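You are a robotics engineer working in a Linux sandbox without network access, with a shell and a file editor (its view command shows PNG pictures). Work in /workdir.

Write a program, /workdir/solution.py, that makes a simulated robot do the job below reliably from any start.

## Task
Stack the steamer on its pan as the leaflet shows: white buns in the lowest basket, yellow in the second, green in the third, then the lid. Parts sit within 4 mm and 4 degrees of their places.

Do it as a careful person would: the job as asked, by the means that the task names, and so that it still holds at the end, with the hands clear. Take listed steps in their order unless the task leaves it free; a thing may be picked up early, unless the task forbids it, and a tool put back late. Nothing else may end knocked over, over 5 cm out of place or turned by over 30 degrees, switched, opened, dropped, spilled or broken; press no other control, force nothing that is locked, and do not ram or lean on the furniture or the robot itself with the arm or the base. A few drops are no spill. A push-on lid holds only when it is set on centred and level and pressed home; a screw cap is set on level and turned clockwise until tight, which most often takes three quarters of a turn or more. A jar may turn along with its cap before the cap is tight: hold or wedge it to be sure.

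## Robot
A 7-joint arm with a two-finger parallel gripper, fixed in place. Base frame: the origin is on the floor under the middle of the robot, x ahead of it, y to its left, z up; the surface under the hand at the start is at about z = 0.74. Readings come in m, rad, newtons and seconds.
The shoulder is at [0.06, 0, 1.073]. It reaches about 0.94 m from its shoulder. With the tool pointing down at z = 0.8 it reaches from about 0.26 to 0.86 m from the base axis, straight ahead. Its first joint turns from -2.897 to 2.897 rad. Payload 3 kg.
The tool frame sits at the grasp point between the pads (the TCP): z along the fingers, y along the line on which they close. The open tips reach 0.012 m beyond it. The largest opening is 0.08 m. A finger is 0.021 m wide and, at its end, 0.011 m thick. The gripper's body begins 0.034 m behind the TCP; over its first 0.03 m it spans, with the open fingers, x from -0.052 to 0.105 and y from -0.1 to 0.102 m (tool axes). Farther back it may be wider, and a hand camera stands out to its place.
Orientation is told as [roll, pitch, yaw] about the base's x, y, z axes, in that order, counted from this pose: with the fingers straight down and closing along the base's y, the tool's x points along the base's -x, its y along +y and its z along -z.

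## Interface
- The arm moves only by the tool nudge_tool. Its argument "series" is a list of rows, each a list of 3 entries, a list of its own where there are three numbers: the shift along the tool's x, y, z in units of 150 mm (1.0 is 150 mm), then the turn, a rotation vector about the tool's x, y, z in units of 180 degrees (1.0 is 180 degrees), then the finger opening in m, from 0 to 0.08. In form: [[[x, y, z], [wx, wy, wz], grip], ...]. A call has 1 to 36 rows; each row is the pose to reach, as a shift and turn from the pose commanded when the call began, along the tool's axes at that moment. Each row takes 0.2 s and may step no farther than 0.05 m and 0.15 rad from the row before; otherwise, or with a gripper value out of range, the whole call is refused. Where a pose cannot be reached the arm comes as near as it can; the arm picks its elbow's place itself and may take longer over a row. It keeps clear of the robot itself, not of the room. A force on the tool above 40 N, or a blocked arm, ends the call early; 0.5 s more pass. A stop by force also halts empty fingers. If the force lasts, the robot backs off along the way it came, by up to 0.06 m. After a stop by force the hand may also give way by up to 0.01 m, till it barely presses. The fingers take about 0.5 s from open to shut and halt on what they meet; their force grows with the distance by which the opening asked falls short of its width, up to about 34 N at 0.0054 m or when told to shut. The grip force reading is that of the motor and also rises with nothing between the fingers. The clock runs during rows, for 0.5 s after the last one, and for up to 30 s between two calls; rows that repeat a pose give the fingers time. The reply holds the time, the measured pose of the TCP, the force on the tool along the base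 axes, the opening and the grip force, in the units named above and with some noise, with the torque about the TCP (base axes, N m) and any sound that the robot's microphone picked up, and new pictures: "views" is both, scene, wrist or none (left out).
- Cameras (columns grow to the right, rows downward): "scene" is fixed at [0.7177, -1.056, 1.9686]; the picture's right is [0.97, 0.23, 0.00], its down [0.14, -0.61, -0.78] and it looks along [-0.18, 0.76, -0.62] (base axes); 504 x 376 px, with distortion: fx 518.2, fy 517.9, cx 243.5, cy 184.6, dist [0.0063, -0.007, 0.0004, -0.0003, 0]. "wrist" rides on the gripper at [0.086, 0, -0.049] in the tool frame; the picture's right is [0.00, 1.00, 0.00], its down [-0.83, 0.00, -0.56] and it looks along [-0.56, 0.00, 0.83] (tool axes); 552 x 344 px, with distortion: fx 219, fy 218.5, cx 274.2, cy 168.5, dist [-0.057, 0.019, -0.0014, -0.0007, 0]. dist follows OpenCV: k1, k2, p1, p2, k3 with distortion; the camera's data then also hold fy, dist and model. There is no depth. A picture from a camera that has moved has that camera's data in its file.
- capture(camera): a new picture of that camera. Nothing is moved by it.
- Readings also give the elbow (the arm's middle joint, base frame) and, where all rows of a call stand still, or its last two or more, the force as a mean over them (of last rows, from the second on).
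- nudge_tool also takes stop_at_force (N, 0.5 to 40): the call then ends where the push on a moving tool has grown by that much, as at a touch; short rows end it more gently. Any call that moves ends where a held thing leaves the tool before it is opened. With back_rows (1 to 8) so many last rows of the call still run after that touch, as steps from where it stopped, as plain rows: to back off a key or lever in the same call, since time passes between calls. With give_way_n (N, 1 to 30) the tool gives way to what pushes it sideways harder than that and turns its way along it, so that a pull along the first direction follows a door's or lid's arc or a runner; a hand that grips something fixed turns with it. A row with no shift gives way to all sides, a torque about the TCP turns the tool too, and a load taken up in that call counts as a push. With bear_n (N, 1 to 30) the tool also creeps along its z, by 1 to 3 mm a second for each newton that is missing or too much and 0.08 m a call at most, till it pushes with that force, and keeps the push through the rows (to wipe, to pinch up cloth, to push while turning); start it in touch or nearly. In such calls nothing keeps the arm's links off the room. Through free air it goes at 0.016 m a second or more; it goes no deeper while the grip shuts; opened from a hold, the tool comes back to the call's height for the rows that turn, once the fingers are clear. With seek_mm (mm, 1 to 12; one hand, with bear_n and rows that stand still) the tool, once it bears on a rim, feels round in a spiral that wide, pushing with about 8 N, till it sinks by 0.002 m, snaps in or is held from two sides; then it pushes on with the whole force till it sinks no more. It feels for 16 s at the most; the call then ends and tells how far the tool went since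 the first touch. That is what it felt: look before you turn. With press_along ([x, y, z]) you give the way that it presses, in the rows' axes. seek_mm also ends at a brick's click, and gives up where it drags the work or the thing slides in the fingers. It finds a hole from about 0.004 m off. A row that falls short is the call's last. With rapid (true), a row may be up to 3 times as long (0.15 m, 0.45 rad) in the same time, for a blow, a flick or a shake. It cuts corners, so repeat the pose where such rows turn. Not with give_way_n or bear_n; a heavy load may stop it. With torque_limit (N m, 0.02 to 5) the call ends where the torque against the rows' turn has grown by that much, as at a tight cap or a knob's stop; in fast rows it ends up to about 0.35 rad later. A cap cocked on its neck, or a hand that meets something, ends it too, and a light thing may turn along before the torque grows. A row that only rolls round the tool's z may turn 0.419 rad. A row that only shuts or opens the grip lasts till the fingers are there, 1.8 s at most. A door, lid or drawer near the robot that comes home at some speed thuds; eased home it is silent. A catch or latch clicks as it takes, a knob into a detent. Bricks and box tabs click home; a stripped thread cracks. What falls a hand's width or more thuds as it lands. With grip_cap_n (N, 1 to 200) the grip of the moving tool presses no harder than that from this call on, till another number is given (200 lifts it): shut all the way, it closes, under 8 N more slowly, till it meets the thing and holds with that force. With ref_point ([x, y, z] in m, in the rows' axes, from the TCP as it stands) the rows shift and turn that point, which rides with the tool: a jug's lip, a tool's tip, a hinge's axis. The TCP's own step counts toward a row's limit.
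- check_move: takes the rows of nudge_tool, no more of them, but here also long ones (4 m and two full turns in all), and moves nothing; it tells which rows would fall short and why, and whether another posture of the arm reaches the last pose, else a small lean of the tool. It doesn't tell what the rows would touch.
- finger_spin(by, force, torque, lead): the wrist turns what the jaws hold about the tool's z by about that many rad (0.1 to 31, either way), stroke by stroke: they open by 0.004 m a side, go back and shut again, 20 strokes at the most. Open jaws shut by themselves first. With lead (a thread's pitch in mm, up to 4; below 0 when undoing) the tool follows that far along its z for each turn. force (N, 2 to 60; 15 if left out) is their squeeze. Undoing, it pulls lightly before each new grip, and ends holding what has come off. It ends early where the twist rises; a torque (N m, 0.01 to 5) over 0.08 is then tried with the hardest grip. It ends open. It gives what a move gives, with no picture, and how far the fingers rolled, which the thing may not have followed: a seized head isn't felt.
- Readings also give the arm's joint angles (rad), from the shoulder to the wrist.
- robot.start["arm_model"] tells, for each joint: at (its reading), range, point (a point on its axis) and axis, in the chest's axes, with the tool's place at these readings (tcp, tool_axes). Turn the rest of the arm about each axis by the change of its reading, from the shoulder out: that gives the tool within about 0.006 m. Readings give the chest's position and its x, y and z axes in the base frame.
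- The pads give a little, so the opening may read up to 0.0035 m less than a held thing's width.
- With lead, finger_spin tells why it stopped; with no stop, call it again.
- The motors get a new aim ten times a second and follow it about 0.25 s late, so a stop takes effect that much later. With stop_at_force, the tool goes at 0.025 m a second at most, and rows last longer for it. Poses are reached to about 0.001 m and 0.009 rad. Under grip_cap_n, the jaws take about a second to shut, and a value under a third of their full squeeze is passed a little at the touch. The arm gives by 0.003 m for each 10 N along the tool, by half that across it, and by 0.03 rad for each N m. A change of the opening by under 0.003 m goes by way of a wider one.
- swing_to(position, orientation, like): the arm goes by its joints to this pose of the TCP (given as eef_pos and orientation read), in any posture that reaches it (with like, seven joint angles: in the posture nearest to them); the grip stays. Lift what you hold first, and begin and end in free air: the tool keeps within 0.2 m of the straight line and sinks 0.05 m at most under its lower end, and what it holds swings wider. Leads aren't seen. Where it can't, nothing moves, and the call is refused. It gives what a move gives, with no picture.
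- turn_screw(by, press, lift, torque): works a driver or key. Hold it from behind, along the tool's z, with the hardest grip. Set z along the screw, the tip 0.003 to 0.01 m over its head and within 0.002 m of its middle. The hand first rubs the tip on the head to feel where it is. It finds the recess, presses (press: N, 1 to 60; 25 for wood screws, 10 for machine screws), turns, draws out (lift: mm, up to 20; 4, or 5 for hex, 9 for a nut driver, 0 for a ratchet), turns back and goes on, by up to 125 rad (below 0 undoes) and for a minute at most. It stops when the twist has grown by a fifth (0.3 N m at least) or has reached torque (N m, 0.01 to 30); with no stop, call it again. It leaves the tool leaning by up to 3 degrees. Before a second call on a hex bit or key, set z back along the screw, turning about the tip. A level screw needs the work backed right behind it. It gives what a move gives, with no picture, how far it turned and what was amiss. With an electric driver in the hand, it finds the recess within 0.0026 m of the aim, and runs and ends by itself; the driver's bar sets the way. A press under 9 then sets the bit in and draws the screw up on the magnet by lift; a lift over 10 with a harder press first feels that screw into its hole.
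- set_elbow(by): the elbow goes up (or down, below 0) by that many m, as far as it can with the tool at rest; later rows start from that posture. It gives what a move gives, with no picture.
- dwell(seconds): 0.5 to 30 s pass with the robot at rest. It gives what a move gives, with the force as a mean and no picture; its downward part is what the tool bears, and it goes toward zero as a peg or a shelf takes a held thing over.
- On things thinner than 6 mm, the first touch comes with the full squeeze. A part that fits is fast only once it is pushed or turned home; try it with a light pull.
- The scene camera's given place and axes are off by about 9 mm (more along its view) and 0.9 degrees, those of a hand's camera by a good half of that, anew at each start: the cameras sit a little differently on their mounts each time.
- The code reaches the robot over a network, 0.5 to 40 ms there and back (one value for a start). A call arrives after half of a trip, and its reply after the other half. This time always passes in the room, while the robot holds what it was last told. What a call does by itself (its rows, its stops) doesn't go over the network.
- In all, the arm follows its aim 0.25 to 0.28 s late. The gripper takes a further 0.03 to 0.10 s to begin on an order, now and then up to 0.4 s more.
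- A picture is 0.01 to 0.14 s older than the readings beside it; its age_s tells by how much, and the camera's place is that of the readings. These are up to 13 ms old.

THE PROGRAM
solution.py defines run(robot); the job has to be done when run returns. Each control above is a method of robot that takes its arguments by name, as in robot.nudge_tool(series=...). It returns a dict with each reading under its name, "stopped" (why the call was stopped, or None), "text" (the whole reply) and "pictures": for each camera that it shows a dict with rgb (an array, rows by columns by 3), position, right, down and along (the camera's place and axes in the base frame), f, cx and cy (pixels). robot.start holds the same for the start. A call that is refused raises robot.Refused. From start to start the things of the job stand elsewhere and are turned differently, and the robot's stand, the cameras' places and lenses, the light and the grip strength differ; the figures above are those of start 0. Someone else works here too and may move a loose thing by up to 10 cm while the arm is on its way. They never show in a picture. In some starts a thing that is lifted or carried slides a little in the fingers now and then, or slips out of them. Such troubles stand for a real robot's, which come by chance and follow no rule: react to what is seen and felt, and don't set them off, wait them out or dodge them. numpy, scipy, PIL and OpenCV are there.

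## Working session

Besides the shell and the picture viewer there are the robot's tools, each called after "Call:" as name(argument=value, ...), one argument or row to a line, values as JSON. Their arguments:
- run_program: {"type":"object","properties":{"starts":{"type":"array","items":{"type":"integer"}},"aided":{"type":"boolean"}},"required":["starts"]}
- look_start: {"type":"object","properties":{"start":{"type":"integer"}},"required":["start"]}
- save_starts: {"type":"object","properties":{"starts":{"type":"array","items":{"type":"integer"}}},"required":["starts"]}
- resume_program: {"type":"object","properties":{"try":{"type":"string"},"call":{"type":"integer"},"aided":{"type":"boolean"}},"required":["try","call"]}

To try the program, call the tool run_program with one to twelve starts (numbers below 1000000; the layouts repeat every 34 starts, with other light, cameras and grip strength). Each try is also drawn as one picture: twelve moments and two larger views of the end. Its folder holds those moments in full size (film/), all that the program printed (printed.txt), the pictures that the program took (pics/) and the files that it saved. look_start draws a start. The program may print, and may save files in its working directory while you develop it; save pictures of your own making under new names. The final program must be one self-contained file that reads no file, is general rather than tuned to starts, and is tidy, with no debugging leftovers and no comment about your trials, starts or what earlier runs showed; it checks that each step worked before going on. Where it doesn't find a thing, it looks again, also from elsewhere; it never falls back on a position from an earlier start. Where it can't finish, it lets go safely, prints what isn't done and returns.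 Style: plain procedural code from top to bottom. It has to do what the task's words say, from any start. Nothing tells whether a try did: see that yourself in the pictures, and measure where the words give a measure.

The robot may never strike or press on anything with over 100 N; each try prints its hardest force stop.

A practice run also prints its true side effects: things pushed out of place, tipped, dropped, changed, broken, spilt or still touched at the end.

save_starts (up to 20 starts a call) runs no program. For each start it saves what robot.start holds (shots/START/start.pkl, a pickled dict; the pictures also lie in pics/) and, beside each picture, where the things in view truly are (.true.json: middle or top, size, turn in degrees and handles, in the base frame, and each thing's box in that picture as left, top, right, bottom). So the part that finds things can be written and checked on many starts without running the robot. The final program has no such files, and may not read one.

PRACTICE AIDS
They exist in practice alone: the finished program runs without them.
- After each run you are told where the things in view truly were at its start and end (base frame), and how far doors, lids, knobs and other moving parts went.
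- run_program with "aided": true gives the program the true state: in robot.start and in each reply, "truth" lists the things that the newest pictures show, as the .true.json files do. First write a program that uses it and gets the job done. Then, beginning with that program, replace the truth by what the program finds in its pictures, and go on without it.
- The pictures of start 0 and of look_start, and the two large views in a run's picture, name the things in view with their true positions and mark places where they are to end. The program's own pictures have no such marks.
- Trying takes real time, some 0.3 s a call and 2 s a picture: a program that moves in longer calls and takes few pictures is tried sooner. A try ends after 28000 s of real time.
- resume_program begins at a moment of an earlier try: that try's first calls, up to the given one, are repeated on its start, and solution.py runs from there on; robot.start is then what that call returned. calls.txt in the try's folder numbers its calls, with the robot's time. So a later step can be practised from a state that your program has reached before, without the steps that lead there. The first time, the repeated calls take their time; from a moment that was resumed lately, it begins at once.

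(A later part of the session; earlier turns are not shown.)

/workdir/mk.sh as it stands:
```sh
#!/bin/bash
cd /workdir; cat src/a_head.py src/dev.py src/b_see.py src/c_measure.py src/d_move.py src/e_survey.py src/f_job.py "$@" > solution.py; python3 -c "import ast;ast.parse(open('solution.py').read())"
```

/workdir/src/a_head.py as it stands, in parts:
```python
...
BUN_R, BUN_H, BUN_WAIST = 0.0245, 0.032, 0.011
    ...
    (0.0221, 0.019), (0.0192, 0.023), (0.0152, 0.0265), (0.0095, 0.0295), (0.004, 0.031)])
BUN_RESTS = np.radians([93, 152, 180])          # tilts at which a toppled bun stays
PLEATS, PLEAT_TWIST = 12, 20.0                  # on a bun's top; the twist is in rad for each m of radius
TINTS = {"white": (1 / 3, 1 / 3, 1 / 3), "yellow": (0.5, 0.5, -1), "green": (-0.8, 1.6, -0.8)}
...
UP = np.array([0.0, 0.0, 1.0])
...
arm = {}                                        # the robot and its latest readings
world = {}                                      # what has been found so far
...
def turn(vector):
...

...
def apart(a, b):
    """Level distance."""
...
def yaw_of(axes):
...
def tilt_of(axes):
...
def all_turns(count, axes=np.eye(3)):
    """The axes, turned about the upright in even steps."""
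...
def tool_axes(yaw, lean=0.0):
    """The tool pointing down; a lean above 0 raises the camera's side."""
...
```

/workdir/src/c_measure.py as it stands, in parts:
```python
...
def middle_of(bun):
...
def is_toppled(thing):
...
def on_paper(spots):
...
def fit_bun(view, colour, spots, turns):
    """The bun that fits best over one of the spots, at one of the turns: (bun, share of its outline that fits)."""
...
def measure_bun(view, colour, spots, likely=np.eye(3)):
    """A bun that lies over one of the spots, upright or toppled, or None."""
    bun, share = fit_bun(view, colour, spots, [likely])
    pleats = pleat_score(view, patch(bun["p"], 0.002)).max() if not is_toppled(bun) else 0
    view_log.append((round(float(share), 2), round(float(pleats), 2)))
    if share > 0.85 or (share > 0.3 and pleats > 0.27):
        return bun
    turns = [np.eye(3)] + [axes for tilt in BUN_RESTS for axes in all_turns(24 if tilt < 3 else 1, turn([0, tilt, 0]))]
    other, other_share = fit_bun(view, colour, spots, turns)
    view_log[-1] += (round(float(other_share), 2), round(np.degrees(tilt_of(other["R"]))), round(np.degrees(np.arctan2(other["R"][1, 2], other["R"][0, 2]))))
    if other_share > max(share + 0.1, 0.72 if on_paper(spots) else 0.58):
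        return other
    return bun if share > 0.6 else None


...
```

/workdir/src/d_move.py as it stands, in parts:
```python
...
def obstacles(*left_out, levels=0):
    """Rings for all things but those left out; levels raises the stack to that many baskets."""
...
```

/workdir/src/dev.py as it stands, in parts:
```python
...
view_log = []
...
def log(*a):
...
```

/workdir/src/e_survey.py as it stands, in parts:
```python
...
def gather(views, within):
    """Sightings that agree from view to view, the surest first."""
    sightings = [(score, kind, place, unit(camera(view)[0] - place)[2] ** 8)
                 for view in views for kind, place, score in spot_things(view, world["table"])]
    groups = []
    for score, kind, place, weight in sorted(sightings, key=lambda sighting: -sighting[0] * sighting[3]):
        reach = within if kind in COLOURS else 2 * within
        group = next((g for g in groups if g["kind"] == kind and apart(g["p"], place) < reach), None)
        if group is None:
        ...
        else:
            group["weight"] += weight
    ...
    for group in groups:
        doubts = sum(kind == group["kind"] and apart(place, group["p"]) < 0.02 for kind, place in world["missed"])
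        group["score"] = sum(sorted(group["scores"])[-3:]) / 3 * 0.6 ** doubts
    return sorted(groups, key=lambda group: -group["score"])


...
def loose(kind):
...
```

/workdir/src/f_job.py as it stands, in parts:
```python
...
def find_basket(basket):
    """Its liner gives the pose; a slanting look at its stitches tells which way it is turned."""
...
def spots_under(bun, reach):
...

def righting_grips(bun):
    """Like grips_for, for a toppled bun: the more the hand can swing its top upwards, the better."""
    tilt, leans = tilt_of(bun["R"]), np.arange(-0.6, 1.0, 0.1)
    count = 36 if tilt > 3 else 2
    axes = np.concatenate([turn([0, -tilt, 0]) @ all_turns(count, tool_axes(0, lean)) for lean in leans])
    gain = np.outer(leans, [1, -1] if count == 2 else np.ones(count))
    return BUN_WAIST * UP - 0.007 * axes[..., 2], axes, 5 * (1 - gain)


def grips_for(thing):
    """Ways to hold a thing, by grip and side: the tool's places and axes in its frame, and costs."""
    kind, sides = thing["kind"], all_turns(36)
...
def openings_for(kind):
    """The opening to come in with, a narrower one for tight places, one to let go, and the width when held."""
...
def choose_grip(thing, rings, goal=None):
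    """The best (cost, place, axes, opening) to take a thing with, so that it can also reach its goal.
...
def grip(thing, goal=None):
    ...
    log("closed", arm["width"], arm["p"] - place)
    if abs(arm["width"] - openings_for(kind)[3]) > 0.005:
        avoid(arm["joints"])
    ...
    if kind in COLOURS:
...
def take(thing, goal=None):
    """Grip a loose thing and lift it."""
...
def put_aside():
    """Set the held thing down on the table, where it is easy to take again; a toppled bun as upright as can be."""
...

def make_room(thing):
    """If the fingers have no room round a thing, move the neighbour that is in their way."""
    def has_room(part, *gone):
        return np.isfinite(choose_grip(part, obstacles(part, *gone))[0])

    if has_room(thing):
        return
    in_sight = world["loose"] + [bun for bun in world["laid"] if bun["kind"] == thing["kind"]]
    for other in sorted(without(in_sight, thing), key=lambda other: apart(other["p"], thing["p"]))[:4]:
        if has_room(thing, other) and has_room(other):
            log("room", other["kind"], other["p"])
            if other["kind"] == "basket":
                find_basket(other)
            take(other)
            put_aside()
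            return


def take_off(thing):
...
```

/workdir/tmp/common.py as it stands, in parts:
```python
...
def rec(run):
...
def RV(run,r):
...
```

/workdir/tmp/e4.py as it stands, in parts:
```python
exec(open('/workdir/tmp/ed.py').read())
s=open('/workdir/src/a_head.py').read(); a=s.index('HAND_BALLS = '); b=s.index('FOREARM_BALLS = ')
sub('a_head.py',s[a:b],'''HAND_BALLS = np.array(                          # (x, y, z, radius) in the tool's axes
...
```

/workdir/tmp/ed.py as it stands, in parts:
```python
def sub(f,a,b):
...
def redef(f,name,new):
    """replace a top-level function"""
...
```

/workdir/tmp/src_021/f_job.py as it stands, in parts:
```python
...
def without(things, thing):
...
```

```bash
cd /workdir && cp -r src tmp/src_039 && cat tmp/ed.py && cat > tmp/e1.py <<'E'
import sys; sys.path.insert(0,'tmp')
from ed import *
sub('src/a_head.py','BUN_RESTS = np.radians([93, 152, 180])          # tilts at which a toppled bun stays',
 'BUN_RESTS = np.radians([93, 152, 180])          # tilts at which a toppled bun stays\nBUN_LEANS = np.radians([35, 65, 122])           # and those between, where something props it')
sub('src/c_measure.py','''    turns = [np.eye(3)] + [axes for tilt in BUN_RESTS for axes in all_turns(24 if tilt < 3 else 1, turn([0, tilt, 0]))]
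    other, other_share = fit_bun(view, colour, spots, turns)
    view_log[-1] += (round(float(other_share), 2), round(np.degrees(tilt_of(other["R"]))), round(np.degrees(np.arctan2(other["R"][1, 2], other["R"][0, 2]))))
    if other_share > max(share + 0.1, 0.72 if on_paper(spots) else 0.58):
        return other
    return bun if share > 0.6 else None
''','''    found = bun if share > 0.6 else None
    for tilts in (BUN_RESTS, BUN_LEANS):
        turns = [axes for tilt in tilts for axes in all_turns(24 if tilt < 3 else 1, turn([0, tilt, 0]))]
        other, other_share = fit_bun(view, colour, spots, [np.eye(3)] + turns)
        view_log[-1] += (round(float(other_share), 2), round(np.degrees(tilt_of(other["R"]))), round(np.degrees(np.arctan2(other["R"][1, 2], other["R"][0, 2]))))
        if other_share > max(share + 0.1, 0.72 if on_paper(spots) else 0.58):
            found, share = other, other_share
        if found and share > 0.75:
            break
    return found
''')
redef('src/f_job.py','righting_grips','''def righting_grips(bun):
    """Like grips_for, for a toppled bun: best across its full width, and so that the hand can swing its top upwards."""
    tilt, yaws = tilt_of(bun["R"]), np.arange(36) * np.pi / 18
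    sides = turn([0, -tilt, 0]) @ all_turns(36)
    grips = [(np.array([x, 0, z]), lean, extra) for x, z, extra in ((0, 0.007, 0), (-0.008, 0.011, 4), (0.008, 0.011, 4))
             for lean in np.arange(-0.6, 1.0, 0.1)]
    upwards, askew = np.cos(yaws) if tilt < 3 else 1, np.abs(np.sin(tilt) * np.sin(yaws))
    return (np.concatenate([BUN_WAIST * UP - sides @ tool_axes(0, lean) @ middle for middle, lean, _ in grips]),
            np.concatenate([sides @ tool_axes(0, lean) for _, lean, _ in grips]),
            np.array([5 * (1 - lean * upwards) + 20 * askew + extra for _, lean, extra in grips]))
''')
sub('src/f_job.py','''    if abs(arm["width"] - openings_for(kind)[3]) > 0.005:''','''    if not (0.021 if is_toppled(thing) else 0.005) > openings_for(kind)[3] - arm["width"] > -0.005:''')
sub('src/e_survey.py','''        doubts = sum(kind == group["kind"] and apart(place, group["p"]) < 0.02 for kind, place in world["missed"])
        group["score"] = sum(sorted(group["scores"])[-3:]) / 3 * 0.6 ** doubts
    return sorted(groups, key=lambda group: -group["score"])''','''        group["score"] = sum(sorted(group["scores"])[-3:]) / 3
        group["doubts"] = sum(kind == group["kind"] and apart(place, group["p"]) < 0.02 for kind, place in world["missed"])
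    return sorted(groups, key=lambda group: -group["score"] * 0.6 ** group["doubts"])''')
redef('src/f_job.py','make_room','''def make_room(thing):
    """If the fingers have hardly any room round a thing, move the neighbour that is in their way."""
    def effort(part, *gone):
        return choose_grip(part, obstacles(part, *gone))[0]

    now = effort(thing)
    if now < 6:
        return
    in_sight = world["loose"] + [bun for bun in world["laid"] if bun["kind"] == thing["kind"]]
    for other in sorted(without(in_sight, thing), key=lambda other: apart(other["p"], thing["p"]))[:4]:
        if max(effort(thing, other), effort(other)) < now - 4:
            log("room", other["kind"], other["p"], now)
            if other["kind"] == "basket":
                find_basket(other)
            take(other)
            put_aside()
            return
''')
E
python3 tmp/e1.py && cat > tmp/q.py <<'E'
exec(open('tmp/common.py').read())
run='039_start153'
R=rec(run)
for n in (423,456,490,522):
    r=[r for r in R if r['n']==n][0]
    v=RV(run,r)
    b=[t for t in world['loose'] if t['kind']=='green' and t['p'][0]<0.3][0]
    t=time.time(); m=measure_bun(v,'green',spots_under(b,0.018),b['R']); print(n,m and middle_of(m),view_log[-1],time.time()-t)
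    if m:
        b.update(m)
        t=time.time(); c=choose_grip(b,obstacles(b)); P=b['R']@c[2]; print(' grip',c[0],np.degrees(yaw_of(P)),np.degrees(tilt_of(-P)),time.time()-t)
        lid=loose('lid')[0]
        c=choose_grip(b,obstacles(b,lid)); P=b['R']@c[2]; print(' no lid',c[0],np.degrees(yaw_of(P)),np.degrees(tilt_of(-P)), 'lid',choose_grip(lid,obstacles(lid))[0])
E
python3 tmp/q.py
```

```text
def sub(f,a,b):
    f='/workdir/src/'+f; s=open(f).read(); assert s.count(a)==1,(f,a,s.count(a)); open(f,'w').write(s.replace(a,b))
def redef(f,name,new):
    """replace a top-level function"""
    import re
    f='/workdir/src/'+f; s=open(f).read(); a=s.index(f'def {name}(')
    m=re.search(r'\n\n\n(?=\S)|\n\n(?=# ---)|\Z',s[a:]); b=a+m.start()
    tail=s[b:] if s[b:] else '\n'
    if not new.strip(): tail=tail.lstrip('\n')
    open(f,'w').write(s[:a]+new.strip('\n')+tail)
384 wrist ['photo', 'grip', 'take', 'add_bun'] 638 [{'centre': [0.501, 0.375, 0.756], 'size': [0.049, 0.049, 0.032], 'yaw': 45.0, 'tilt': 0, 'foot_top_z': [0.74, 0.772]}, {'centre': [0.466, 0.465, 0.76], 'size': [0.049, 0.049, 0.032], 'yaw': -10.0, 'tilt': 0, 'foot_top_z': [0.744, 0.776]}, {'centre': [0.455, 0.714, 0.756], 'size': [0.049, 0.049, 0.032], 'yaw': -57.0, 'tilt': 0, 'foot_top_z': [0.74, 0.772]}]
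389 wrist ['photo', 'grip', 'take', 'add_bun'] 646 [{'centre': [0.501, 0.375, 0.756], 'size': [0.049, 0.049, 0.032], 'yaw': 45.0, 'tilt': 0, 'foot_top_z': [0.74, 0.772]}, {'centre': [0.466, 0.465, 0.76], 'size': [0.049, 0.049, 0.032], 'yaw': -10.0, 'tilt': 0, 'foot_top_z': [0.744, 0.776]}, {'centre': [0.455, 0.714, 0.756], 'size': [0.049, 0.049, 0.032], 'yaw': -57.0, 'tilt': 0, 'foot_top_z': [0.74, 0.772]}]
393 wrist ['call', 'command', 'swing', 'travel'] 650 [{'centre': [0.501, 0.375, 0.756], 'size': [0.049, 0.049, 0.032], 'yaw': 45.0, 'tilt': 0, 'foot_top_z': [0.74, 0.772]}, {'centre': [0.246, 0.571, 0.76], 'size': [0.049, 0.049, 0.032], 'yaw': -152.0, 'tilt': 123, 'foot_top_z': [0.728, 0.792]}, {'centre': [0.455, 0.714, 0.756], 'size': [0.049, 0.049, 0.032], 'yaw': -57.0, 'tilt': 0, 'foot_top_z': [0.74, 0.772]}]
394 scene ['call', 'command', 'swing', 'travel'] 650 [{'centre': [0.501, 0.375, 0.756], 'size': [0.049, 0.049, 0.032], 'yaw': 45.0, 'tilt': 0, 'foot_top_z': [0.74, 0.772]}, {'centre': [0.238, 0.576, 0.759], 'size': [0.049, 0.049, 0.032], 'yaw': -143.0, 'tilt': 131, 'foot_top_z': [0.725, 0.793]}, {'centre': [0.455, 0.714, 0.756], 'size': [0.049, 0.049, 0.032], 'yaw': -57.0, 'tilt': 0, 'foot_top_z': [0.74, 0.772]}]
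399 wrist ['photo', 'look_at', 'find_top_basket', 'inspect_buns'] 659 [{'centre': [0.501, 0.375, 0.756], 'size': [0.049, 0.049, 0.032], 'yaw': 45.0, 'tilt': 0, 'foot_top_z': [0.74, 0.772]}, {'centre': [0.455, 0.714, 0.756], 'size': [0.049, 0.049, 0.032], 'yaw': -57.0, 'tilt': 0, 'foot_top_z': [0.74, 0.772]}]
402 wrist ['photo', 'view_from', 'sweep', 'survey'] 664 [{'centre': [0.501, 0.375, 0.756], 'size': [0.049, 0.049, 0.032], 'yaw': 45.0, 'tilt': 0, 'foot_top_z': [0.74, 0.772]}, {'centre': [0.455, 0.714, 0.756], 'size': [0.049, 0.049, 0.032], 'yaw': -57.0, 'tilt': 0, 'foot_top_z': [0.74, 0.772]}]
405 wrist ['photo', 'view_from', 'sweep', 'survey'] 666 [{'centre': [0.501, 0.375, 0.756], 'size': [0.049, 0.049, 0.032], 'yaw': 45.0, 'tilt': 0, 'foot_top_z': [0.74, 0.772]}, {'centre': [0.455, 0.714, 0.756], 'size': [0.049, 0.049, 0.032], 'yaw': -57.0, 'tilt': 0, 'foot_top_z': [0.74, 0.772]}]
408 wrist ['photo', 'view_from', 'sweep', 'survey'] 670 [{'centre': [0.501, 0.375, 0.756], 'size': [0.049, 0.049, 0.032], 'yaw': 45.0, 'tilt': 0, 'foot_top_z': [0.74, 0.772]}, {'centre': [0.222, 0.586, 0.759], 'size': [0.049, 0.049, 0.032], 'yaw': -107.0, 'tilt': 127, 'foot_top_z': [0.723, 0.795]}, {'centre': [0.455, 0.714, 0.756], 'size': [0.049, 0.049, 0.032], 'yaw': -57.0, 'tilt': 0, 'foot_top_z': [0.74, 0.772]}]
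411 wrist ['photo', 'view_from', 'sweep', 'survey'] 673 [{'centre': [0.501, 0.375, 0.756], 'size': [0.049, 0.049, 0.032], 'yaw': 45.0, 'tilt': 0, 'foot_top_z': [0.74, 0.772]}, {'centre': [0.222, 0.586, 0.759], 'size': [0.049, 0.049, 0.032], 'yaw': -107.0, 'tilt': 127, 'foot_top_z': [0.723, 0.795]}, {'centre': [0.455, 0.714, 0.756], 'size': [0.049, 0.049, 0.032], 'yaw': -57.0, 'tilt': 0, 'foot_top_z': [0.74, 0.772]}]
414 wrist ['photo', 'view_from', 'sweep', 'survey'] 676 [{'centre': [0.501, 0.375, 0.756], 'size': [0.049, 0.049, 0.032], 'yaw': 45.0, 'tilt': 0, 'foot_top_z': [0.74, 0.772]}, {'centre': [0.222, 0.586, 0.759], 'size': [0.049, 0.049, 0.032], 'yaw': -107.0, 'tilt': 127, 'foot_top_z': [0.723, 0.795]}, {'centre': [0.455, 0.714, 0.756], 'size': [0.049, 0.049, 0.032], 'yaw': -57.0, 'tilt': 0, 'foot_top_z': [0.74, 0.772]}]
417 wrist ['photo', 'view_from', 'sweep', 'survey'] 678 [{'centre': [0.501, 0.375, 0.756], 'size': [0.049, 0.049, 0.032], 'yaw': 45.0, 'tilt': 0, 'foot_top_z': [0.74, 0.772]}, {'centre': [0.222, 0.586, 0.759], 'size': [0.049, 0.049, 0.032], 'yaw': -107.0, 'tilt': 127, 'foot_top_z': [0.723, 0.795]}, {'centre': [0.455, 0.714, 0.756], 'size': [0.049, 0.049, 0.032], 'yaw': -57.0, 'tilt': 0, 'foot_top_z': [0.74, 0.772]}]
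420 wrist ['photo', 'view_from', 'sweep', 'survey'] 681 [{'centre': [0.501, 0.375, 0.756], 'size': [0.049, 0.049, 0.032], 'yaw': 45.0, 'tilt': 0, 'foot_top_z': [0.74, 0.772]}, {'centre': [0.222, 0.586, 0.759], 'size': [0.049, 0.049, 0.032], 'yaw': -107.0, 'tilt': 127, 'foot_top_z': [0.723, 0.795]}, {'centre': [0.455, 0.714, 0.756], 'size': [0.049, 0.049, 0.032], 'yaw': -57.0, 'tilt': 0, 'foot_top_z': [0.74, 0.772]}]
423 wrist ['photo', 'grip', 'take', 'add_bun'] 708 [{'centre': [0.501, 0.375, 0.756], 'size': [0.049, 0.049, 0.032], 'yaw': 45.0, 'tilt': 0, 'foot_top_z': [0.74, 0.772]}, {'centre': [0.222, 0.586, 0.759], 'size': [0.049, 0.049, 0.032], 'yaw': -107.0, 'tilt': 127, 'foot_top_z': [0.723, 0.795]}, {'centre': [0.455, 0.714, 0.756], 'size': [0.049, 0.049, 0.032], 'yaw': -57.0, 'tilt': 0, 'foot_top_z': [0.74, 0.772]}]
430 wrist ['photo', 'look_at', 'find_top_basket', 'inspect_buns'] 719 [{'centre': [0.501, 0.375, 0.756], 'size': [0.049, 0.049, 0.032], 'yaw': 45.0, 'tilt': 0, 'foot_top_z': [0.74, 0.772]}, {'centre': [0.455, 0.714, 0.756], 'size': [0.049, 0.049, 0.032], 'yaw': -57.0, 'tilt': 0, 'foot_top_z': [0.74, 0.772]}]
434 wrist ['photo', 'view_from', 'sweep', 'survey'] 727 [{'centre': [0.501, 0.375, 0.756], 'size': [0.049, 0.049, 0.032], 'yaw': 45.0, 'tilt': 0, 'foot_top_z': [0.74, 0.772]}, {'centre': [0.455, 0.714, 0.756], 'size': [0.049, 0.049, 0.032], 'yaw': -57.0, 'tilt': 0, 'foot_top_z': [0.74, 0.772]}]
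437 wrist ['photo', 'view_from', 'sweep', 'survey'] 730 [{'centre': [0.501, 0.375, 0.756], 'size': [0.049, 0.049, 0.032], 'yaw': 45.0, 'tilt': 0, 'foot_top_z': [0.74, 0.772]}, {'centre': [0.222, 0.586, 0.759], 'size': [0.049, 0.049, 0.032], 'yaw': -107.0, 'tilt': 127, 'foot_top_z': [0.723, 0.795]}, {'centre': [0.455, 0.714, 0.756], 'size': [0.049, 0.049, 0.032], 'yaw': -57.0, 'tilt': 0, 'foot_top_z': [0.74, 0.772]}]
441 wrist ['photo', 'view_from', 'sweep', 'survey'] 734 [{'centre': [0.501, 0.375, 0.756], 'size': [0.049, 0.049, 0.032], 'yaw': 45.0, 'tilt': 0, 'foot_top_z': [0.74, 0.772]}, {'centre': [0.222, 0.586, 0.759], 'size': [0.049, 0.049, 0.032], 'yaw': -107.0, 'tilt': 127, 'foot_top_z': [0.723, 0.795]}, {'centre': [0.455, 0.714, 0.756], 'size': [0.049, 0.049, 0.032], 'yaw': -57.0, 'tilt': 0, 'foot_top_z': [0.74, 0.772]}]
444 wrist ['photo', 'view_from', 'sweep', 'survey'] 738 [{'centre': [0.501, 0.375, 0.756], 'size': [0.049, 0.049, 0.032], 'yaw': 45.0, 'tilt': 0, 'foot_top_z': [0.74, 0.772]}, {'centre': [0.222, 0.586, 0.759], 'size': [0.049, 0.049, 0.032], 'yaw': -107.0, 'tilt': 127, 'foot_top_z': [0.723, 0.795]}, {'centre': [0.455, 0.714, 0.756], 'size': [0.049, 0.049, 0.032], 'yaw': -57.0, 'tilt': 0, 'foot_top_z': [0.74, 0.772]}]
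447 wrist ['photo', 'view_from', 'sweep', 'survey'] 741 [{'centre': [0.501, 0.375, 0.756], 'size': [0.049, 0.049, 0.032], 'yaw': 45.0, 'tilt': 0, 'foot_top_z': [0.74, 0.772]}, {'centre': [0.222, 0.586, 0.759], 'size': [0.049, 0.049, 0.032], 'yaw': -107.0, 'tilt': 127, 'foot_top_z': [0.723, 0.795]}, {'centre': [0.455, 0.714, 0.756], 'size': [0.049, 0.049, 0.032], 'yaw': -57.0, 'tilt': 0, 'foot_top_z': [0.74, 0.772]}]
450 wrist ['photo', 'view_from', 'sweep', 'survey'] 744 [{'centre': [0.501, 0.375, 0.756], 'size': [0.049, 0.049, 0.032], 'yaw': 45.0, 'tilt': 0, 'foot_top_z': [0.74, 0.772]}, {'centre': [0.222, 0.586, 0.759], 'size': [0.049, 0.049, 0.032], 'yaw': -107.0, 'tilt': 127, 'foot_top_z': [0.723, 0.795]}, {'centre': [0.455, 0.714, 0.756], 'size': [0.049, 0.049, 0.032], 'yaw': -57.0, 'tilt': 0, 'foot_top_z': [0.74, 0.772]}]
453 wrist ['photo', 'view_from', 'sweep', 'survey'] 746 [{'centre': [0.501, 0.375, 0.756], 'size': [0.049, 0.049, 0.032], 'yaw': 45.0, 'tilt': 0, 'foot_top_z': [0.74, 0.772]}, {'centre': [0.222, 0.586, 0.759], 'size': [0.049, 0.049, 0.032], 'yaw': -107.0, 'tilt': 127, 'foot_top_z': [0.723, 0.795]}, {'centre': [0.455, 0.714, 0.756], 'size': [0.049, 0.049, 0.032], 'yaw': -57.0, 'tilt': 0, 'foot_top_z': [0.74, 0.772]}]
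456 wrist ['photo', 'grip', 'take', 'add_bun'] 778 [{'centre': [0.501, 0.375, 0.756], 'size': [0.049, 0.049, 0.032], 'yaw': 45.0, 'tilt': 0, 'foot_top_z': [0.74, 0.772]}, {'centre': [0.222, 0.586, 0.759], 'size': [0.049, 0.049, 0.032], 'yaw': -107.0, 'tilt': 127, 'foot_top_z': [0.723, 0.795]}, {'centre': [0.455, 0.714, 0.756], 'size': [0.049, 0.049, 0.032], 'yaw': -57.0, 'tilt': 0, 'foot_top_z': [0.74, 0.772]}]
463 wrist ['photo', 'look_at', 'find_top_basket', 'inspect_buns'] 789 [{'centre': [0.501, 0.375, 0.756], 'size': [0.049, 0.049, 0.032], 'yaw': 45.0, 'tilt': 0, 'foot_top_z': [0.74, 0.772]}, {'centre': [0.455, 0.714, 0.756], 'size': [0.049, 0.049, 0.032], 'yaw': -57.0, 'tilt': 0, 'foot_top_z': [0.74, 0.772]}]
467 wrist ['photo', 'view_from', 'sweep', 'survey'] 797 [{'centre': [0.501, 0.375, 0.756], 'size': [0.049, 0.049, 0.032], 'yaw': 45.0, 'tilt': 0, 'foot_top_z': [0.74, 0.772]}, {'centre': [0.455, 0.714, 0.756], 'size': [0.049, 0.049, 0.032], 'yaw': -57.0, 'tilt': 0, 'foot_top_z': [0.74, 0.772]}]
470 wrist ['photo', 'view_from', 'sweep', 'survey'] 800 [{'centre': [0.501, 0.375, 0.756], 'size': [0.049, 0.049, 0.032], 'yaw': 45.0, 'tilt': 0, 'foot_top_z': [0.74, 0.772]}, {'centre': [0.455, 0.714, 0.756], 'size': [0.049, 0.049, 0.032], 'yaw': -57.0, 'tilt': 0, 'foot_top_z': [0.74, 0.772]}]
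473 wrist ['photo', 'view_from', 'sweep', 'survey'] 803 [{'centre': [0.501, 0.375, 0.756], 'size': [0.049, 0.049, 0.032], 'yaw': 45.0, 'tilt': 0, 'foot_top_z': [0.74, 0.772]}, {'centre': [0.222, 0.586, 0.759], 'size': [0.049, 0.049, 0.032], 'yaw': -107.0, 'tilt': 127, 'foot_top_z': [0.723, 0.795]}, {'centre': [0.455, 0.714, 0.756], 'size': [0.049, 0.049, 0.032], 'yaw': -57.0, 'tilt': 0, 'foot_top_z': [0.74, 0.772]}]
476 wrist ['photo', 'view_from', 'sweep', 'survey'] 806 [{'centre': [0.501, 0.375, 0.756], 'size': [0.049, 0.049, 0.032], 'yaw': 45.0, 'tilt': 0, 'foot_top_z': [0.74, 0.772]}, {'centre': [0.222, 0.586, 0.759], 'size': [0.049, 0.049, 0.032], 'yaw': -107.0, 'tilt': 127, 'foot_top_z': [0.723, 0.795]}, {'centre': [0.455, 0.714, 0.756], 'size': [0.049, 0.049, 0.032], 'yaw': -57.0, 'tilt': 0, 'foot_top_z': [0.74, 0.772]}]
479 wrist ['photo', 'view_from', 'sweep', 'survey'] 809 [{'centre': [0.501, 0.375, 0.756], 'size': [0.049, 0.049, 0.032], 'yaw': 45.0, 'tilt': 0, 'foot_top_z': [0.74, 0.772]}, {'centre': [0.222, 0.586, 0.759], 'size': [0.049, 0.049, 0.032], 'yaw': -107.0, 'tilt': 127, 'foot_top_z': [0.723, 0.795]}, {'centre': [0.455, 0.714, 0.756], 'size': [0.049, 0.049, 0.032], 'yaw': -57.0, 'tilt': 0, 'foot_top_z': [0.74, 0.772]}]
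482 wrist ['photo', 'view_from', 'sweep', 'survey'] 812 [{'centre': [0.501, 0.375, 0.756], 'size': [0.049, 0.049, 0.032], 'yaw': 45.0, 'tilt': 0, 'foot_top_z': [0.74, 0.772]}, {'centre': [0.222, 0.586, 0.759], 'size': [0.049, 0.049, 0.032], 'yaw': -107.0, 'tilt': 127, 'foot_top_z': [0.723, 0.795]}, {'centre': [0.455, 0.714, 0.756], 'size': [0.049, 0.049, 0.032], 'yaw': -57.0, 'tilt': 0, 'foot_top_z': [0.74, 0.772]}]
485 wrist ['photo', 'view_from', 'sweep', 'survey'] 814 [{'centre': [0.501, 0.375, 0.756], 'size': [0.049, 0.049, 0.032], 'yaw': 45.0, 'tilt': 0, 'foot_top_z': [0.74, 0.772]}, {'centre': [0.455, 0.714, 0.756], 'size': [0.049, 0.049, 0.032], 'yaw': -57.0, 'tilt': 0, 'foot_top_z': [0.74, 0.772]}]
490 wrist ['photo', 'grip', 'take', 'add_bun'] 839 [{'centre': [0.501, 0.375, 0.756], 'size': [0.049, 0.049, 0.032], 'yaw': 45.0, 'tilt': 0, 'foot_top_z': [0.74, 0.772]}, {'centre': [0.222, 0.586, 0.759], 'size': [0.049, 0.049, 0.032], 'yaw': -107.0, 'tilt': 127, 'foot_top_z': [0.723, 0.795]}, {'centre': [0.455, 0.714, 0.756], 'size': [0.049, 0.049, 0.032], 'yaw': -57.0, 'tilt': 0, 'foot_top_z': [0.74, 0.772]}]
497 wrist ['photo', 'look_at', 'find_top_basket', 'inspect_buns'] 850 [{'centre': [0.501, 0.375, 0.756], 'size': [0.049, 0.049, 0.032], 'yaw': 45.0, 'tilt': 0, 'foot_top_z': [0.74, 0.772]}, {'centre': [0.455, 0.714, 0.756], 'size': [0.049, 0.049, 0.032], 'yaw': -57.0, 'tilt': 0, 'foot_top_z': [0.74, 0.772]}]
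501 wrist ['photo', 'view_from', 'sweep', 'survey'] 858 [{'centre': [0.501, 0.375, 0.756], 'size': [0.049, 0.049, 0.032], 'yaw': 45.0, 'tilt': 0, 'foot_top_z': [0.74, 0.772]}, {'centre': [0.455, 0.714, 0.756], 'size': [0.049, 0.049, 0.032], 'yaw': -57.0, 'tilt': 0, 'foot_top_z': [0.74, 0.772]}]
504 wrist ['photo', 'view_from', 'sweep', 'survey'] 862 [{'centre': [0.501, 0.375, 0.756], 'size': [0.049, 0.049, 0.032], 'yaw': 45.0, 'tilt': 0, 'foot_top_z': [0.74, 0.772]}, {'centre': [0.455, 0.714, 0.756], 'size': [0.049, 0.049, 0.032], 'yaw': -57.0, 'tilt': 0, 'foot_top_z': [0.74, 0.772]}]
507 wrist ['photo', 'view_from', 'sweep', 'survey'] 865 [{'centre': [0.501, 0.375, 0.756], 'size': [0.049, 0.049, 0.032], 'yaw': 45.0, 'tilt': 0, 'foot_top_z': [0.74, 0.772]}, {'centre': [0.222, 0.586, 0.759], 'size': [0.049, 0.049, 0.032], 'yaw': -107.0, 'tilt': 127, 'foot_top_z': [0.723, 0.795]}, {'centre': [0.455, 0.714, 0.756], 'size': [0.049, 0.049, 0.032], 'yaw': -57.0, 'tilt': 0, 'foot_top_z': [0.74, 0.772]}]
510 wrist ['photo', 'view_from', 'sweep', 'survey'] 868 [{'centre': [0.501, 0.375, 0.756], 'size': [0.049, 0.049, 0.032], 'yaw': 45.0, 'tilt': 0, 'foot_top_z': [0.74, 0.772]}, {'centre': [0.222, 0.586, 0.759], 'size': [0.049, 0.049, 0.032], 'yaw': -107.0, 'tilt': 127, 'foot_top_z': [0.723, 0.795]}, {'centre': [0.455, 0.714, 0.756], 'size': [0.049, 0.049, 0.032], 'yaw': -57.0, 'tilt': 0, 'foot_top_z': [0.74, 0.772]}]
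513 wrist ['photo', 'view_from', 'sweep', 'survey'] 871 [{'centre': [0.501, 0.375, 0.756], 'size': [0.049, 0.049, 0.032], 'yaw': 45.0, 'tilt': 0, 'foot_top_z': [0.74, 0.772]}, {'centre': [0.222, 0.586, 0.759], 'size': [0.049, 0.049, 0.032], 'yaw': -107.0, 'tilt': 127, 'foot_top_z': [0.723, 0.795]}, {'centre': [0.455, 0.714, 0.756], 'size': [0.049, 0.049, 0.032], 'yaw': -57.0, 'tilt': 0, 'foot_top_z': [0.74, 0.772]}]
< truncated lines 48-143 >
...t': 0, 'foot_top_z': [0.9, 0.932]}]
874 wrist ['photo', 'view_from', 'sweep', 'survey'] 1423 [{'centre': [0.244, 0.494, 0.916], 'size': [0.049, 0.049, 0.032], 'yaw': 67.0, 'tilt': 0, 'foot_top_z': [0.9, 0.932]}, {'centre': [0.212, 0.44, 0.916], 'size': [0.049, 0.049, 0.032], 'yaw': 92.0, 'tilt': 0, 'foot_top_z': [0.9, 0.932]}]
877 wrist ['photo', 'view_from', 'sweep', 'survey'] 1426 [{'centre': [0.244, 0.494, 0.916], 'size': [0.049, 0.049, 0.032], 'yaw': 67.0, 'tilt': 0, 'foot_top_z': [0.9, 0.932]}, {'centre': [0.222, 0.586, 0.759], 'size': [0.049, 0.049, 0.032], 'yaw': -107.0, 'tilt': 127, 'foot_top_z': [0.723, 0.795]}, {'centre': [0.212, 0.44, 0.916], 'size': [0.049, 0.049, 0.032], 'yaw': 92.0, 'tilt': 0, 'foot_top_z': [0.9, 0.932]}]
880 wrist ['photo', 'view_from', 'sweep', 'survey'] 1429 [{'centre': [0.244, 0.494, 0.916], 'size': [0.049, 0.049, 0.032], 'yaw': 67.0, 'tilt': 0, 'foot_top_z': [0.9, 0.932]}, {'centre': [0.222, 0.586, 0.759], 'size': [0.049, 0.049, 0.032], 'yaw': -107.0, 'tilt': 127, 'foot_top_z': [0.723, 0.795]}, {'centre': [0.212, 0.44, 0.916], 'size': [0.049, 0.049, 0.032], 'yaw': 92.0, 'tilt': 0, 'foot_top_z': [0.9, 0.932]}]
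883 wrist ['photo', 'view_from', 'sweep', 'survey'] 1432 [{'centre': [0.244, 0.494, 0.916], 'size': [0.049, 0.049, 0.032], 'yaw': 67.0, 'tilt': 0, 'foot_top_z': [0.9, 0.932]}, {'centre': [0.222, 0.586, 0.759], 'size': [0.049, 0.049, 0.032], 'yaw': -107.0, 'tilt': 127, 'foot_top_z': [0.723, 0.795]}, {'centre': [0.212, 0.44, 0.916], 'size': [0.049, 0.049, 0.032], 'yaw': 92.0, 'tilt': 0, 'foot_top_z': [0.9, 0.932]}]
886 wrist ['photo', 'view_from', 'sweep', 'survey'] 1434 [{'centre': [0.244, 0.494, 0.916], 'size': [0.049, 0.049, 0.032], 'yaw': 67.0, 'tilt': 0, 'foot_top_z': [0.9, 0.932]}, {'centre': [0.222, 0.586, 0.759], 'size': [0.049, 0.049, 0.032], 'yaw': -107.0, 'tilt': 127, 'foot_top_z': [0.723, 0.795]}, {'centre': [0.212, 0.44, 0.916], 'size': [0.049, 0.049, 0.032], 'yaw': 92.0, 'tilt': 0, 'foot_top_z': [0.9, 0.932]}]
889 wrist ['photo', 'view_from', 'sweep', 'survey'] 1437 [{'centre': [0.244, 0.494, 0.916], 'size': [0.049, 0.049, 0.032], 'yaw': 67.0, 'tilt': 0, 'foot_top_z': [0.9, 0.932]}, {'centre': [0.212, 0.44, 0.916], 'size': [0.049, 0.049, 0.032], 'yaw': 92.0, 'tilt': 0, 'foot_top_z': [0.9, 0.932]}]
895 wrist ['photo', 'look_at', 'find_top_basket', 'inspect_buns'] 1453 [{'centre': [0.244, 0.494, 0.916], 'size': [0.049, 0.049, 0.032], 'yaw': 67.0, 'tilt': 0, 'foot_top_z': [0.9, 0.932]}, {'centre': [0.212, 0.44, 0.916], 'size': [0.049, 0.049, 0.032], 'yaw': 92.0, 'tilt': 0, 'foot_top_z': [0.9, 0.932]}]
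898 wrist ['photo', 'view_from', 'sweep', 'survey'] 1456 [{'centre': [0.244, 0.494, 0.916], 'size': [0.049, 0.049, 0.032], 'yaw': 67.0, 'tilt': 0, 'foot_top_z': [0.9, 0.932]}, {'centre': [0.212, 0.44, 0.916], 'size': [0.049, 0.049, 0.032], 'yaw': 92.0, 'tilt': 0, 'foot_top_z': [0.9, 0.932]}]
901 wrist ['photo', 'view_from', 'sweep', 'survey'] 1459 [{'centre': [0.244, 0.494, 0.916], 'size': [0.049, 0.049, 0.032], 'yaw': 67.0, 'tilt': 0, 'foot_top_z': [0.9, 0.932]}, {'centre': [0.212, 0.44, 0.916], 'size': [0.049, 0.049, 0.032], 'yaw': 92.0, 'tilt': 0, 'foot_top_z': [0.9, 0.932]}]
904 wrist ['photo', 'view_from', 'sweep', 'survey'] 1462 [{'centre': [0.244, 0.494, 0.916], 'size': [0.049, 0.049, 0.032], 'yaw': 67.0, 'tilt': 0, 'foot_top_z': [0.9, 0.932]}, {'centre': [0.222, 0.586, 0.759], 'size': [0.049, 0.049, 0.032], 'yaw': -107.0, 'tilt': 127, 'foot_top_z': [0.723, 0.795]}, {'centre': [0.212, 0.44, 0.916], 'size': [0.049, 0.049, 0.032], 'yaw': 92.0, 'tilt': 0, 'foot_top_z': [0.9, 0.932]}]
907 wrist ['photo', 'view_from', 'sweep', 'survey'] 1465 [{'centre': [0.244, 0.494, 0.916], 'size': [0.049, 0.049, 0.032], 'yaw': 67.0, 'tilt': 0, 'foot_top_z': [0.9, 0.932]}, {'centre': [0.222, 0.586, 0.759], 'size': [0.049, 0.049, 0.032], 'yaw': -107.0, 'tilt': 127, 'foot_top_z': [0.723, 0.795]}, {'centre': [0.212, 0.44, 0.916], 'size': [0.049, 0.049, 0.032], 'yaw': 92.0, 'tilt': 0, 'foot_top_z': [0.9, 0.932]}]
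910 wrist ['photo', 'view_from', 'sweep', 'survey'] 1468 [{'centre': [0.244, 0.494, 0.916], 'size': [0.049, 0.049, 0.032], 'yaw': 67.0, 'tilt': 0, 'foot_top_z': [0.9, 0.932]}, {'centre': [0.222, 0.586, 0.759], 'size': [0.049, 0.049, 0.032], 'yaw': -107.0, 'tilt': 127, 'foot_top_z': [0.723, 0.795]}, {'centre': [0.212, 0.44, 0.916], 'size': [0.049, 0.049, 0.032], 'yaw': 92.0, 'tilt': 0, 'foot_top_z': [0.9, 0.932]}]
913 wrist ['photo', 'view_from', 'sweep', 'survey'] 1471 [{'centre': [0.244, 0.494, 0.916], 'size': [0.049, 0.049, 0.032], 'yaw': 67.0, 'tilt': 0, 'foot_top_z': [0.9, 0.932]}, {'centre': [0.222, 0.586, 0.759], 'size': [0.049, 0.049, 0.032], 'yaw': -107.0, 'tilt': 127, 'foot_top_z': [0.723, 0.795]}, {'centre': [0.212, 0.44, 0.916], 'size': [0.049, 0.049, 0.032], 'yaw': 92.0, 'tilt': 0, 'foot_top_z': [0.9, 0.932]}]
916 wrist ['photo', 'view_from', 'sweep', 'survey'] 1473 [{'centre': [0.244, 0.494, 0.916], 'size': [0.049, 0.049, 0.032], 'yaw': 67.0, 'tilt': 0, 'foot_top_z': [0.9, 0.932]}, {'centre': [0.222, 0.586, 0.759], 'size': [0.049, 0.049, 0.032], 'yaw': -107.0, 'tilt': 127, 'foot_top_z': [0.723, 0.795]}, {'centre': [0.212, 0.44, 0.916], 'size': [0.049, 0.049, 0.032], 'yaw': 92.0, 'tilt': 0, 'foot_top_z': [0.9, 0.932]}]
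922 wrist ['photo', 'look_at', 'find_top_basket', 'inspect_buns'] 1490 [{'centre': [0.244, 0.494, 0.916], 'size': [0.049, 0.049, 0.032], 'yaw': 67.0, 'tilt': 0, 'foot_top_z': [0.9, 0.932]}, {'centre': [0.212, 0.44, 0.916], 'size': [0.049, 0.049, 0.032], 'yaw': 92.0, 'tilt': 0, 'foot_top_z': [0.9, 0.932]}]
925 wrist ['photo', 'view_from', 'sweep', 'survey'] 1493 [{'centre': [0.244, 0.494, 0.916], 'size': [0.049, 0.049, 0.032], 'yaw': 67.0, 'tilt': 0, 'foot_top_z': [0.9, 0.932]}, {'centre': [0.212, 0.44, 0.916], 'size': [0.049, 0.049, 0.032], 'yaw': 92.0, 'tilt': 0, 'foot_top_z': [0.9, 0.932]}]
928 wrist ['photo', 'view_from', 'sweep', 'survey'] 1496 [{'centre': [0.244, 0.494, 0.916], 'size': [0.049, 0.049, 0.032], 'yaw': 67.0, 'tilt': 0, 'foot_top_z': [0.9, 0.932]}, {'centre': [0.222, 0.586, 0.759], 'size': [0.049, 0.049, 0.032], 'yaw': -107.0, 'tilt': 127, 'foot_top_z': [0.723, 0.795]}, {'centre': [0.212, 0.44, 0.916], 'size': [0.049, 0.049, 0.032], 'yaw': 92.0, 'tilt': 0, 'foot_top_z': [0.9, 0.932]}]
931 wrist ['photo', 'view_from', 'sweep', 'survey'] 1499 [{'centre': [0.244, 0.494, 0.916], 'size': [0.049, 0.049, 0.032], 'yaw': 67.0, 'tilt': 0, 'foot_top_z': [0.9, 0.932]}, {'centre': [0.222, 0.586, 0.759], 'size': [0.049, 0.049, 0.032], 'yaw': -107.0, 'tilt': 127, 'foot_top_z': [0.723, 0.795]}, {'centre': [0.212, 0.44, 0.916], 'size': [0.049, 0.049, 0.032], 'yaw': 92.0, 'tilt': 0, 'foot_top_z': [0.9, 0.932]}]
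934 wrist ['photo', 'view_from', 'sweep', 'survey'] 1503 [{'centre': [0.244, 0.494, 0.916], 'size': [0.049, 0.049, 0.032], 'yaw': 67.0, 'tilt': 0, 'foot_top_z': [0.9, 0.932]}, {'centre': [0.222, 0.586, 0.759], 'size': [0.049, 0.049, 0.032], 'yaw': -107.0, 'tilt': 127, 'foot_top_z': [0.723, 0.795]}, {'centre': [0.212, 0.44, 0.916], 'size': [0.049, 0.049, 0.032], 'yaw': 92.0, 'tilt': 0, 'foot_top_z': [0.9, 0.932]}]
937 wrist ['photo', 'view_from', 'sweep', 'survey'] 1506 [{'centre': [0.244, 0.494, 0.916], 'size': [0.049, 0.049, 0.032], 'yaw': 67.0, 'tilt': 0, 'foot_top_z': [0.9, 0.932]}, {'centre': [0.222, 0.586, 0.759], 'size': [0.049, 0.049, 0.032], 'yaw': -107.0, 'tilt': 127, 'foot_top_z': [0.723, 0.795]}, {'centre': [0.212, 0.44, 0.916], 'size': [0.049, 0.049, 0.032], 'yaw': 92.0, 'tilt': 0, 'foot_top_z': [0.9, 0.932]}]
940 wrist ['photo', 'view_from', 'sweep', 'survey'] 1508 [{'centre': [0.244, 0.494, 0.916], 'size': [0.049, 0.049, 0.032], 'yaw': 67.0, 'tilt': 0, 'foot_top_z': [0.9, 0.932]}, {'centre': [0.222, 0.586, 0.759], 'size': [0.049, 0.049, 0.032], 'yaw': -107.0, 'tilt': 127, 'foot_top_z': [0.723, 0.795]}, {'centre': [0.212, 0.44, 0.916], 'size': [0.049, 0.049, 0.032], 'yaw': 92.0, 'tilt': 0, 'foot_top_z': [0.9, 0.932]}]
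943 wrist ['photo', 'view_from', 'sweep', 'survey'] 1511 [{'centre': [0.244, 0.494, 0.916], 'size': [0.049, 0.049, 0.032], 'yaw': 67.0, 'tilt': 0, 'foot_top_z': [0.9, 0.932]}, {'centre': [0.222, 0.586, 0.759], 'size': [0.049, 0.049, 0.032], 'yaw': -107.0, 'tilt': 127, 'foot_top_z': [0.723, 0.795]}, {'centre': [0.212, 0.44, 0.916], 'size': [0.049, 0.049, 0.032], 'yaw': 92.0, 'tilt': 0, 'foot_top_z': [0.9, 0.932]}]
949 wrist ['photo', 'look_at', 'find_top_basket', 'inspect_buns'] 1527 [{'centre': [0.244, 0.494, 0.916], 'size': [0.049, 0.049, 0.032], 'yaw': 67.0, 'tilt': 0, 'foot_top_z': [0.9, 0.932]}, {'centre': [0.212, 0.44, 0.916], 'size': [0.049, 0.049, 0.032], 'yaw': 92.0, 'tilt': 0, 'foot_top_z': [0.9, 0.932]}]
952 wrist ['photo', 'view_from', 'sweep', 'survey'] 1531 [{'centre': [0.244, 0.494, 0.916], 'size': [0.049, 0.049, 0.032], 'yaw': 67.0, 'tilt': 0, 'foot_top_z': [0.9, 0.932]}, {'centre': [0.212, 0.44, 0.916], 'size': [0.049, 0.049, 0.032], 'yaw': 92.0, 'tilt': 0, 'foot_top_z': [0.9, 0.932]}]
955 wrist ['photo', 'view_from', 'sweep', 'survey'] 1533 [{'centre': [0.244, 0.494, 0.916], 'size': [0.049, 0.049, 0.032], 'yaw': 67.0, 'tilt': 0, 'foot_top_z': [0.9, 0.932]}, {'centre': [0.212, 0.44, 0.916], 'size': [0.049, 0.049, 0.032], 'yaw': 92.0, 'tilt': 0, 'foot_top_z': [0.9, 0.932]}]
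958 wrist ['photo', 'view_from', 'sweep', 'survey'] 1536 [{'centre': [0.244, 0.494, 0.916], 'size': [0.049, 0.049, 0.032], 'yaw': 67.0, 'tilt': 0, 'foot_top_z': [0.9, 0.932]}, {'centre': [0.222, 0.586, 0.759], 'size': [0.049, 0.049, 0.032], 'yaw': -107.0, 'tilt': 127, 'foot_top_z': [0.723, 0.795]}, {'centre': [0.212, 0.44, 0.916], 'size': [0.049, 0.049, 0.032], 'yaw': 92.0, 'tilt': 0, 'foot_top_z': [0.9, 0.932]}]
961 wrist ['photo', 'view_from', 'sweep', 'survey'] 1540 [{'centre': [0.244, 0.494, 0.916], 'size': [0.049, 0.049, 0.032], 'yaw': 67.0, 'tilt': 0, 'foot_top_z': [0.9, 0.932]}, {'centre': [0.222, 0.586, 0.759], 'size': [0.049, 0.049, 0.032], 'yaw': -107.0, 'tilt': 127, 'foot_top_z': [0.723, 0.795]}, {'centre': [0.212, 0.44, 0.916], 'size': [0.049, 0.049, 0.032], 'yaw': 92.0, 'tilt': 0, 'foot_top_z': [0.9, 0.932]}]
964 wrist ['photo', 'view_from', 'sweep', 'survey'] 1543 [{'centre': [0.244, 0.494, 0.916], 'size': [0.049, 0.049, 0.032], 'yaw': 67.0, 'tilt': 0, 'foot_top_z': [0.9, 0.932]}, {'centre': [0.222, 0.586, 0.759], 'size': [0.049, 0.049, 0.032], 'yaw': -107.0, 'tilt': 127, 'foot_top_z': [0.723, 0.795]}, {'centre': [0.212, 0.44, 0.916], 'size': [0.049, 0.049, 0.032], 'yaw': 92.0, 'tilt': 0, 'foot_top_z': [0.9, 0.932]}]
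967 wrist ['photo', 'view_from', 'sweep', 'survey'] 1546 [{'centre': [0.244, 0.494, 0.916], 'size': [0.049, 0.049, 0.032], 'yaw': 67.0, 'tilt': 0, 'foot_top_z': [0.9, 0.932]}, {'centre': [0.222, 0.586, 0.759], 'size': [0.049, 0.049, 0.032], 'yaw': -107.0, 'tilt': 127, 'foot_top_z': [0.723, 0.795]}, {'centre': [0.212, 0.44, 0.916], 'size': [0.049, 0.049, 0.032], 'yaw': 92.0, 'tilt': 0, 'foot_top_z': [0.9, 0.932]}]
970 wrist ['photo', 'view_from', 'sweep', 'survey'] 1548 [{'centre': [0.244, 0.494, 0.916], 'size': [0.049, 0.049, 0.032], 'yaw': 67.0, 'tilt': 0, 'foot_top_z': [0.9, 0.932]}, {'centre': [0.212, 0.44, 0.916], 'size': [0.049, 0.049, 0.032], 'yaw': 92.0, 'tilt': 0, 'foot_top_z': [0.9, 0.932]}]
976 wrist ['photo', 'look_at', 'find_top_basket', 'inspect_buns'] 1567 [{'centre': [0.244, 0.494, 0.916], 'size': [0.049, 0.049, 0.032], 'yaw': 67.0, 'tilt': 0, 'foot_top_z': [0.9, 0.932]}, {'centre': [0.212, 0.44, 0.916], 'size': [0.049, 0.049, 0.032], 'yaw': 92.0, 'tilt': 0, 'foot_top_z': [0.9, 0.932]}]
979 wrist ['photo', 'view_from', 'sweep', 'survey'] 1571 [{'centre': [0.244, 0.494, 0.916], 'size': [0.049, 0.049, 0.032], 'yaw': 67.0, 'tilt': 0, 'foot_top_z': [0.9, 0.932]}, {'centre': [0.212, 0.44, 0.916], 'size': [0.049, 0.049, 0.032], 'yaw': 92.0, 'tilt': 0, 'foot_top_z': [0.9, 0.932]}]
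982 wrist ['photo', 'view_from', 'sweep', 'survey'] 1574 [{'centre': [0.244, 0.494, 0.916], 'size': [0.049, 0.049, 0.032], 'yaw': 67.0, 'tilt': 0, 'foot_top_z': [0.9, 0.932]}, {'centre': [0.212, 0.44, 0.916], 'size': [0.049, 0.049, 0.032], 'yaw': 92.0, 'tilt': 0, 'foot_top_z': [0.9, 0.932]}]
985 wrist ['photo', 'view_from', 'sweep', 'survey'] 1577 [{'centre': [0.244, 0.494, 0.916], 'size': [0.049, 0.049, 0.032], 'yaw': 67.0, 'tilt': 0, 'foot_top_z': [0.9, 0.932]}, {'centre': [0.222, 0.586, 0.759], 'size': [0.049, 0.049, 0.032], 'yaw': -107.0, 'tilt': 127, 'foot_top_z': [0.723, 0.795]}, {'centre': [0.212, 0.44, 0.916], 'size': [0.049, 0.049, 0.032], 'yaw': 92.0, 'tilt': 0, 'foot_top_z': [0.9, 0.932]}]
988 wrist ['photo', 'view_from', 'sweep', 'survey'] 1580 [{'centre': [0.244, 0.494, 0.916], 'size': [0.049, 0.049, 0.032], 'yaw': 67.0, 'tilt': 0, 'foot_top_z': [0.9, 0.932]}, {'centre': [0.222, 0.586, 0.759], 'size': [0.049, 0.049, 0.032], 'yaw': -107.0, 'tilt': 127, 'foot_top_z': [0.723, 0.795]}, {'centre': [0.212, 0.44, 0.916], 'size': [0.049, 0.049, 0.032], 'yaw': 92.0, 'tilt': 0, 'foot_top_z': [0.9, 0.932]}]
991 wrist ['photo', 'view_from', 'sweep', 'survey'] 1584 [{'centre': [0.244, 0.494, 0.916], 'size': [0.049, 0.049, 0.032], 'yaw': 67.0, 'tilt': 0, 'foot_top_z': [0.9, 0.932]}, {'centre': [0.222, 0.586, 0.759], 'size': [0.049, 0.049, 0.032], 'yaw': -107.0, 'tilt': 127, 'foot_top_z': [0.723, 0.795]}, {'centre': [0.212, 0.44, 0.916], 'size': [0.049, 0.049, 0.032], 'yaw': 92.0, 'tilt': 0, 'foot_top_z': [0.9, 0.932]}]
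994 wrist ['photo', 'view_from', 'sweep', 'survey'] 1586 [{'centre': [0.244, 0.494, 0.916], 'size': [0.049, 0.049, 0.032], 'yaw': 67.0, 'tilt': 0, 'foot_top_z': [0.9, 0.932]}, {'centre': [0.222, 0.586, 0.759], 'size': [0.049, 0.049, 0.032], 'yaw': -107.0, 'tilt': 127, 'foot_top_z': [0.723, 0.795]}, {'centre': [0.212, 0.44, 0.916], 'size': [0.049, 0.049, 0.032], 'yaw': 92.0, 'tilt': 0, 'foot_top_z': [0.9, 0.932]}]
997 wrist ['photo', 'view_from', 'sweep', 'survey'] 1589 [{'centre': [0.244, 0.494, 0.916], 'size': [0.049, 0.049, 0.032], 'yaw': 67.0, 'tilt': 0, 'foot_top_z': [0.9, 0.932]}, {'centre': [0.222, 0.586, 0.759], 'size': [0.049, 0.049, 0.032], 'yaw': -107.0, 'tilt': 127, 'foot_top_z': [0.723, 0.795]}, {'centre': [0.212, 0.44, 0.916], 'size': [0.049, 0.049, 0.032], 'yaw': 92.0, 'tilt': 0, 'foot_top_z': [0.9, 0.932]}]
1002 wrist ['photo', 'view_from', 'withdraw'] 1605 [{'centre': [0.244, 0.494, 0.916], 'size': [0.049, 0.049, 0.032], 'yaw': 67.0, 'tilt': 0, 'foot_top_z': [0.9, 0.932]}, {'centre': [0.212, 0.44, 0.916], 'size': [0.049, 0.049, 0.032], 'yaw': 92.0, 'tilt': 0, 'foot_top_z': [0.9, 0.932]}]Traceback (most recent call last):
  File "/workdir/tmp/e1.py", line 3, in <module>
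    sub('src/a_head.py','BUN_RESTS = np.radians([93, 152, 180])          # tilts at which a toppled bun stays',
    ~~~^^^^^^^^^^^^^^^^^^^^^^^^^^^^^^^^^^^^^^^^^^^^^^^^^^^^^^^^^^^^^^^^^^^^^^^^^^^^^^^^^^^^^^^^^^^^^^^^^^^^^^^^
     'BUN_RESTS = np.radians([93, 152, 180])          # tilts at which a toppled bun stays\nBUN_LEANS = np.radians([35, 65, 122])           # and those between, where something props it')
     ^^^^^^^^^^^^^^^^^^^^^^^^^^^^^^^^^^^^^^^^^^^^^^^^^^^^^^^^^^^^^^^^^^^^^^^^^^^^^^^^^^^^^^^^^^^^^^^^^^^^^^^^^^^^^^^^^^^^^^^^^^^^^^^^^^^^^^^^^^^^^^^^^^^^^^^^^^^^^^^^^^^^^^^^^^^^^^^^^^^^^^
  File "/workdir/tmp/ed.py", line 2, in sub
    f='/workdir/src/'+f; s=open(f).read(); assert s.count(a)==1,(f,a,s.count(a)); open(f,'w').write(s.replace(a,b))
                           ~~~~^^^
FileNotFoundError: [Errno 2] No such file or directory: '/workdir/src/src/a_head.py'
```

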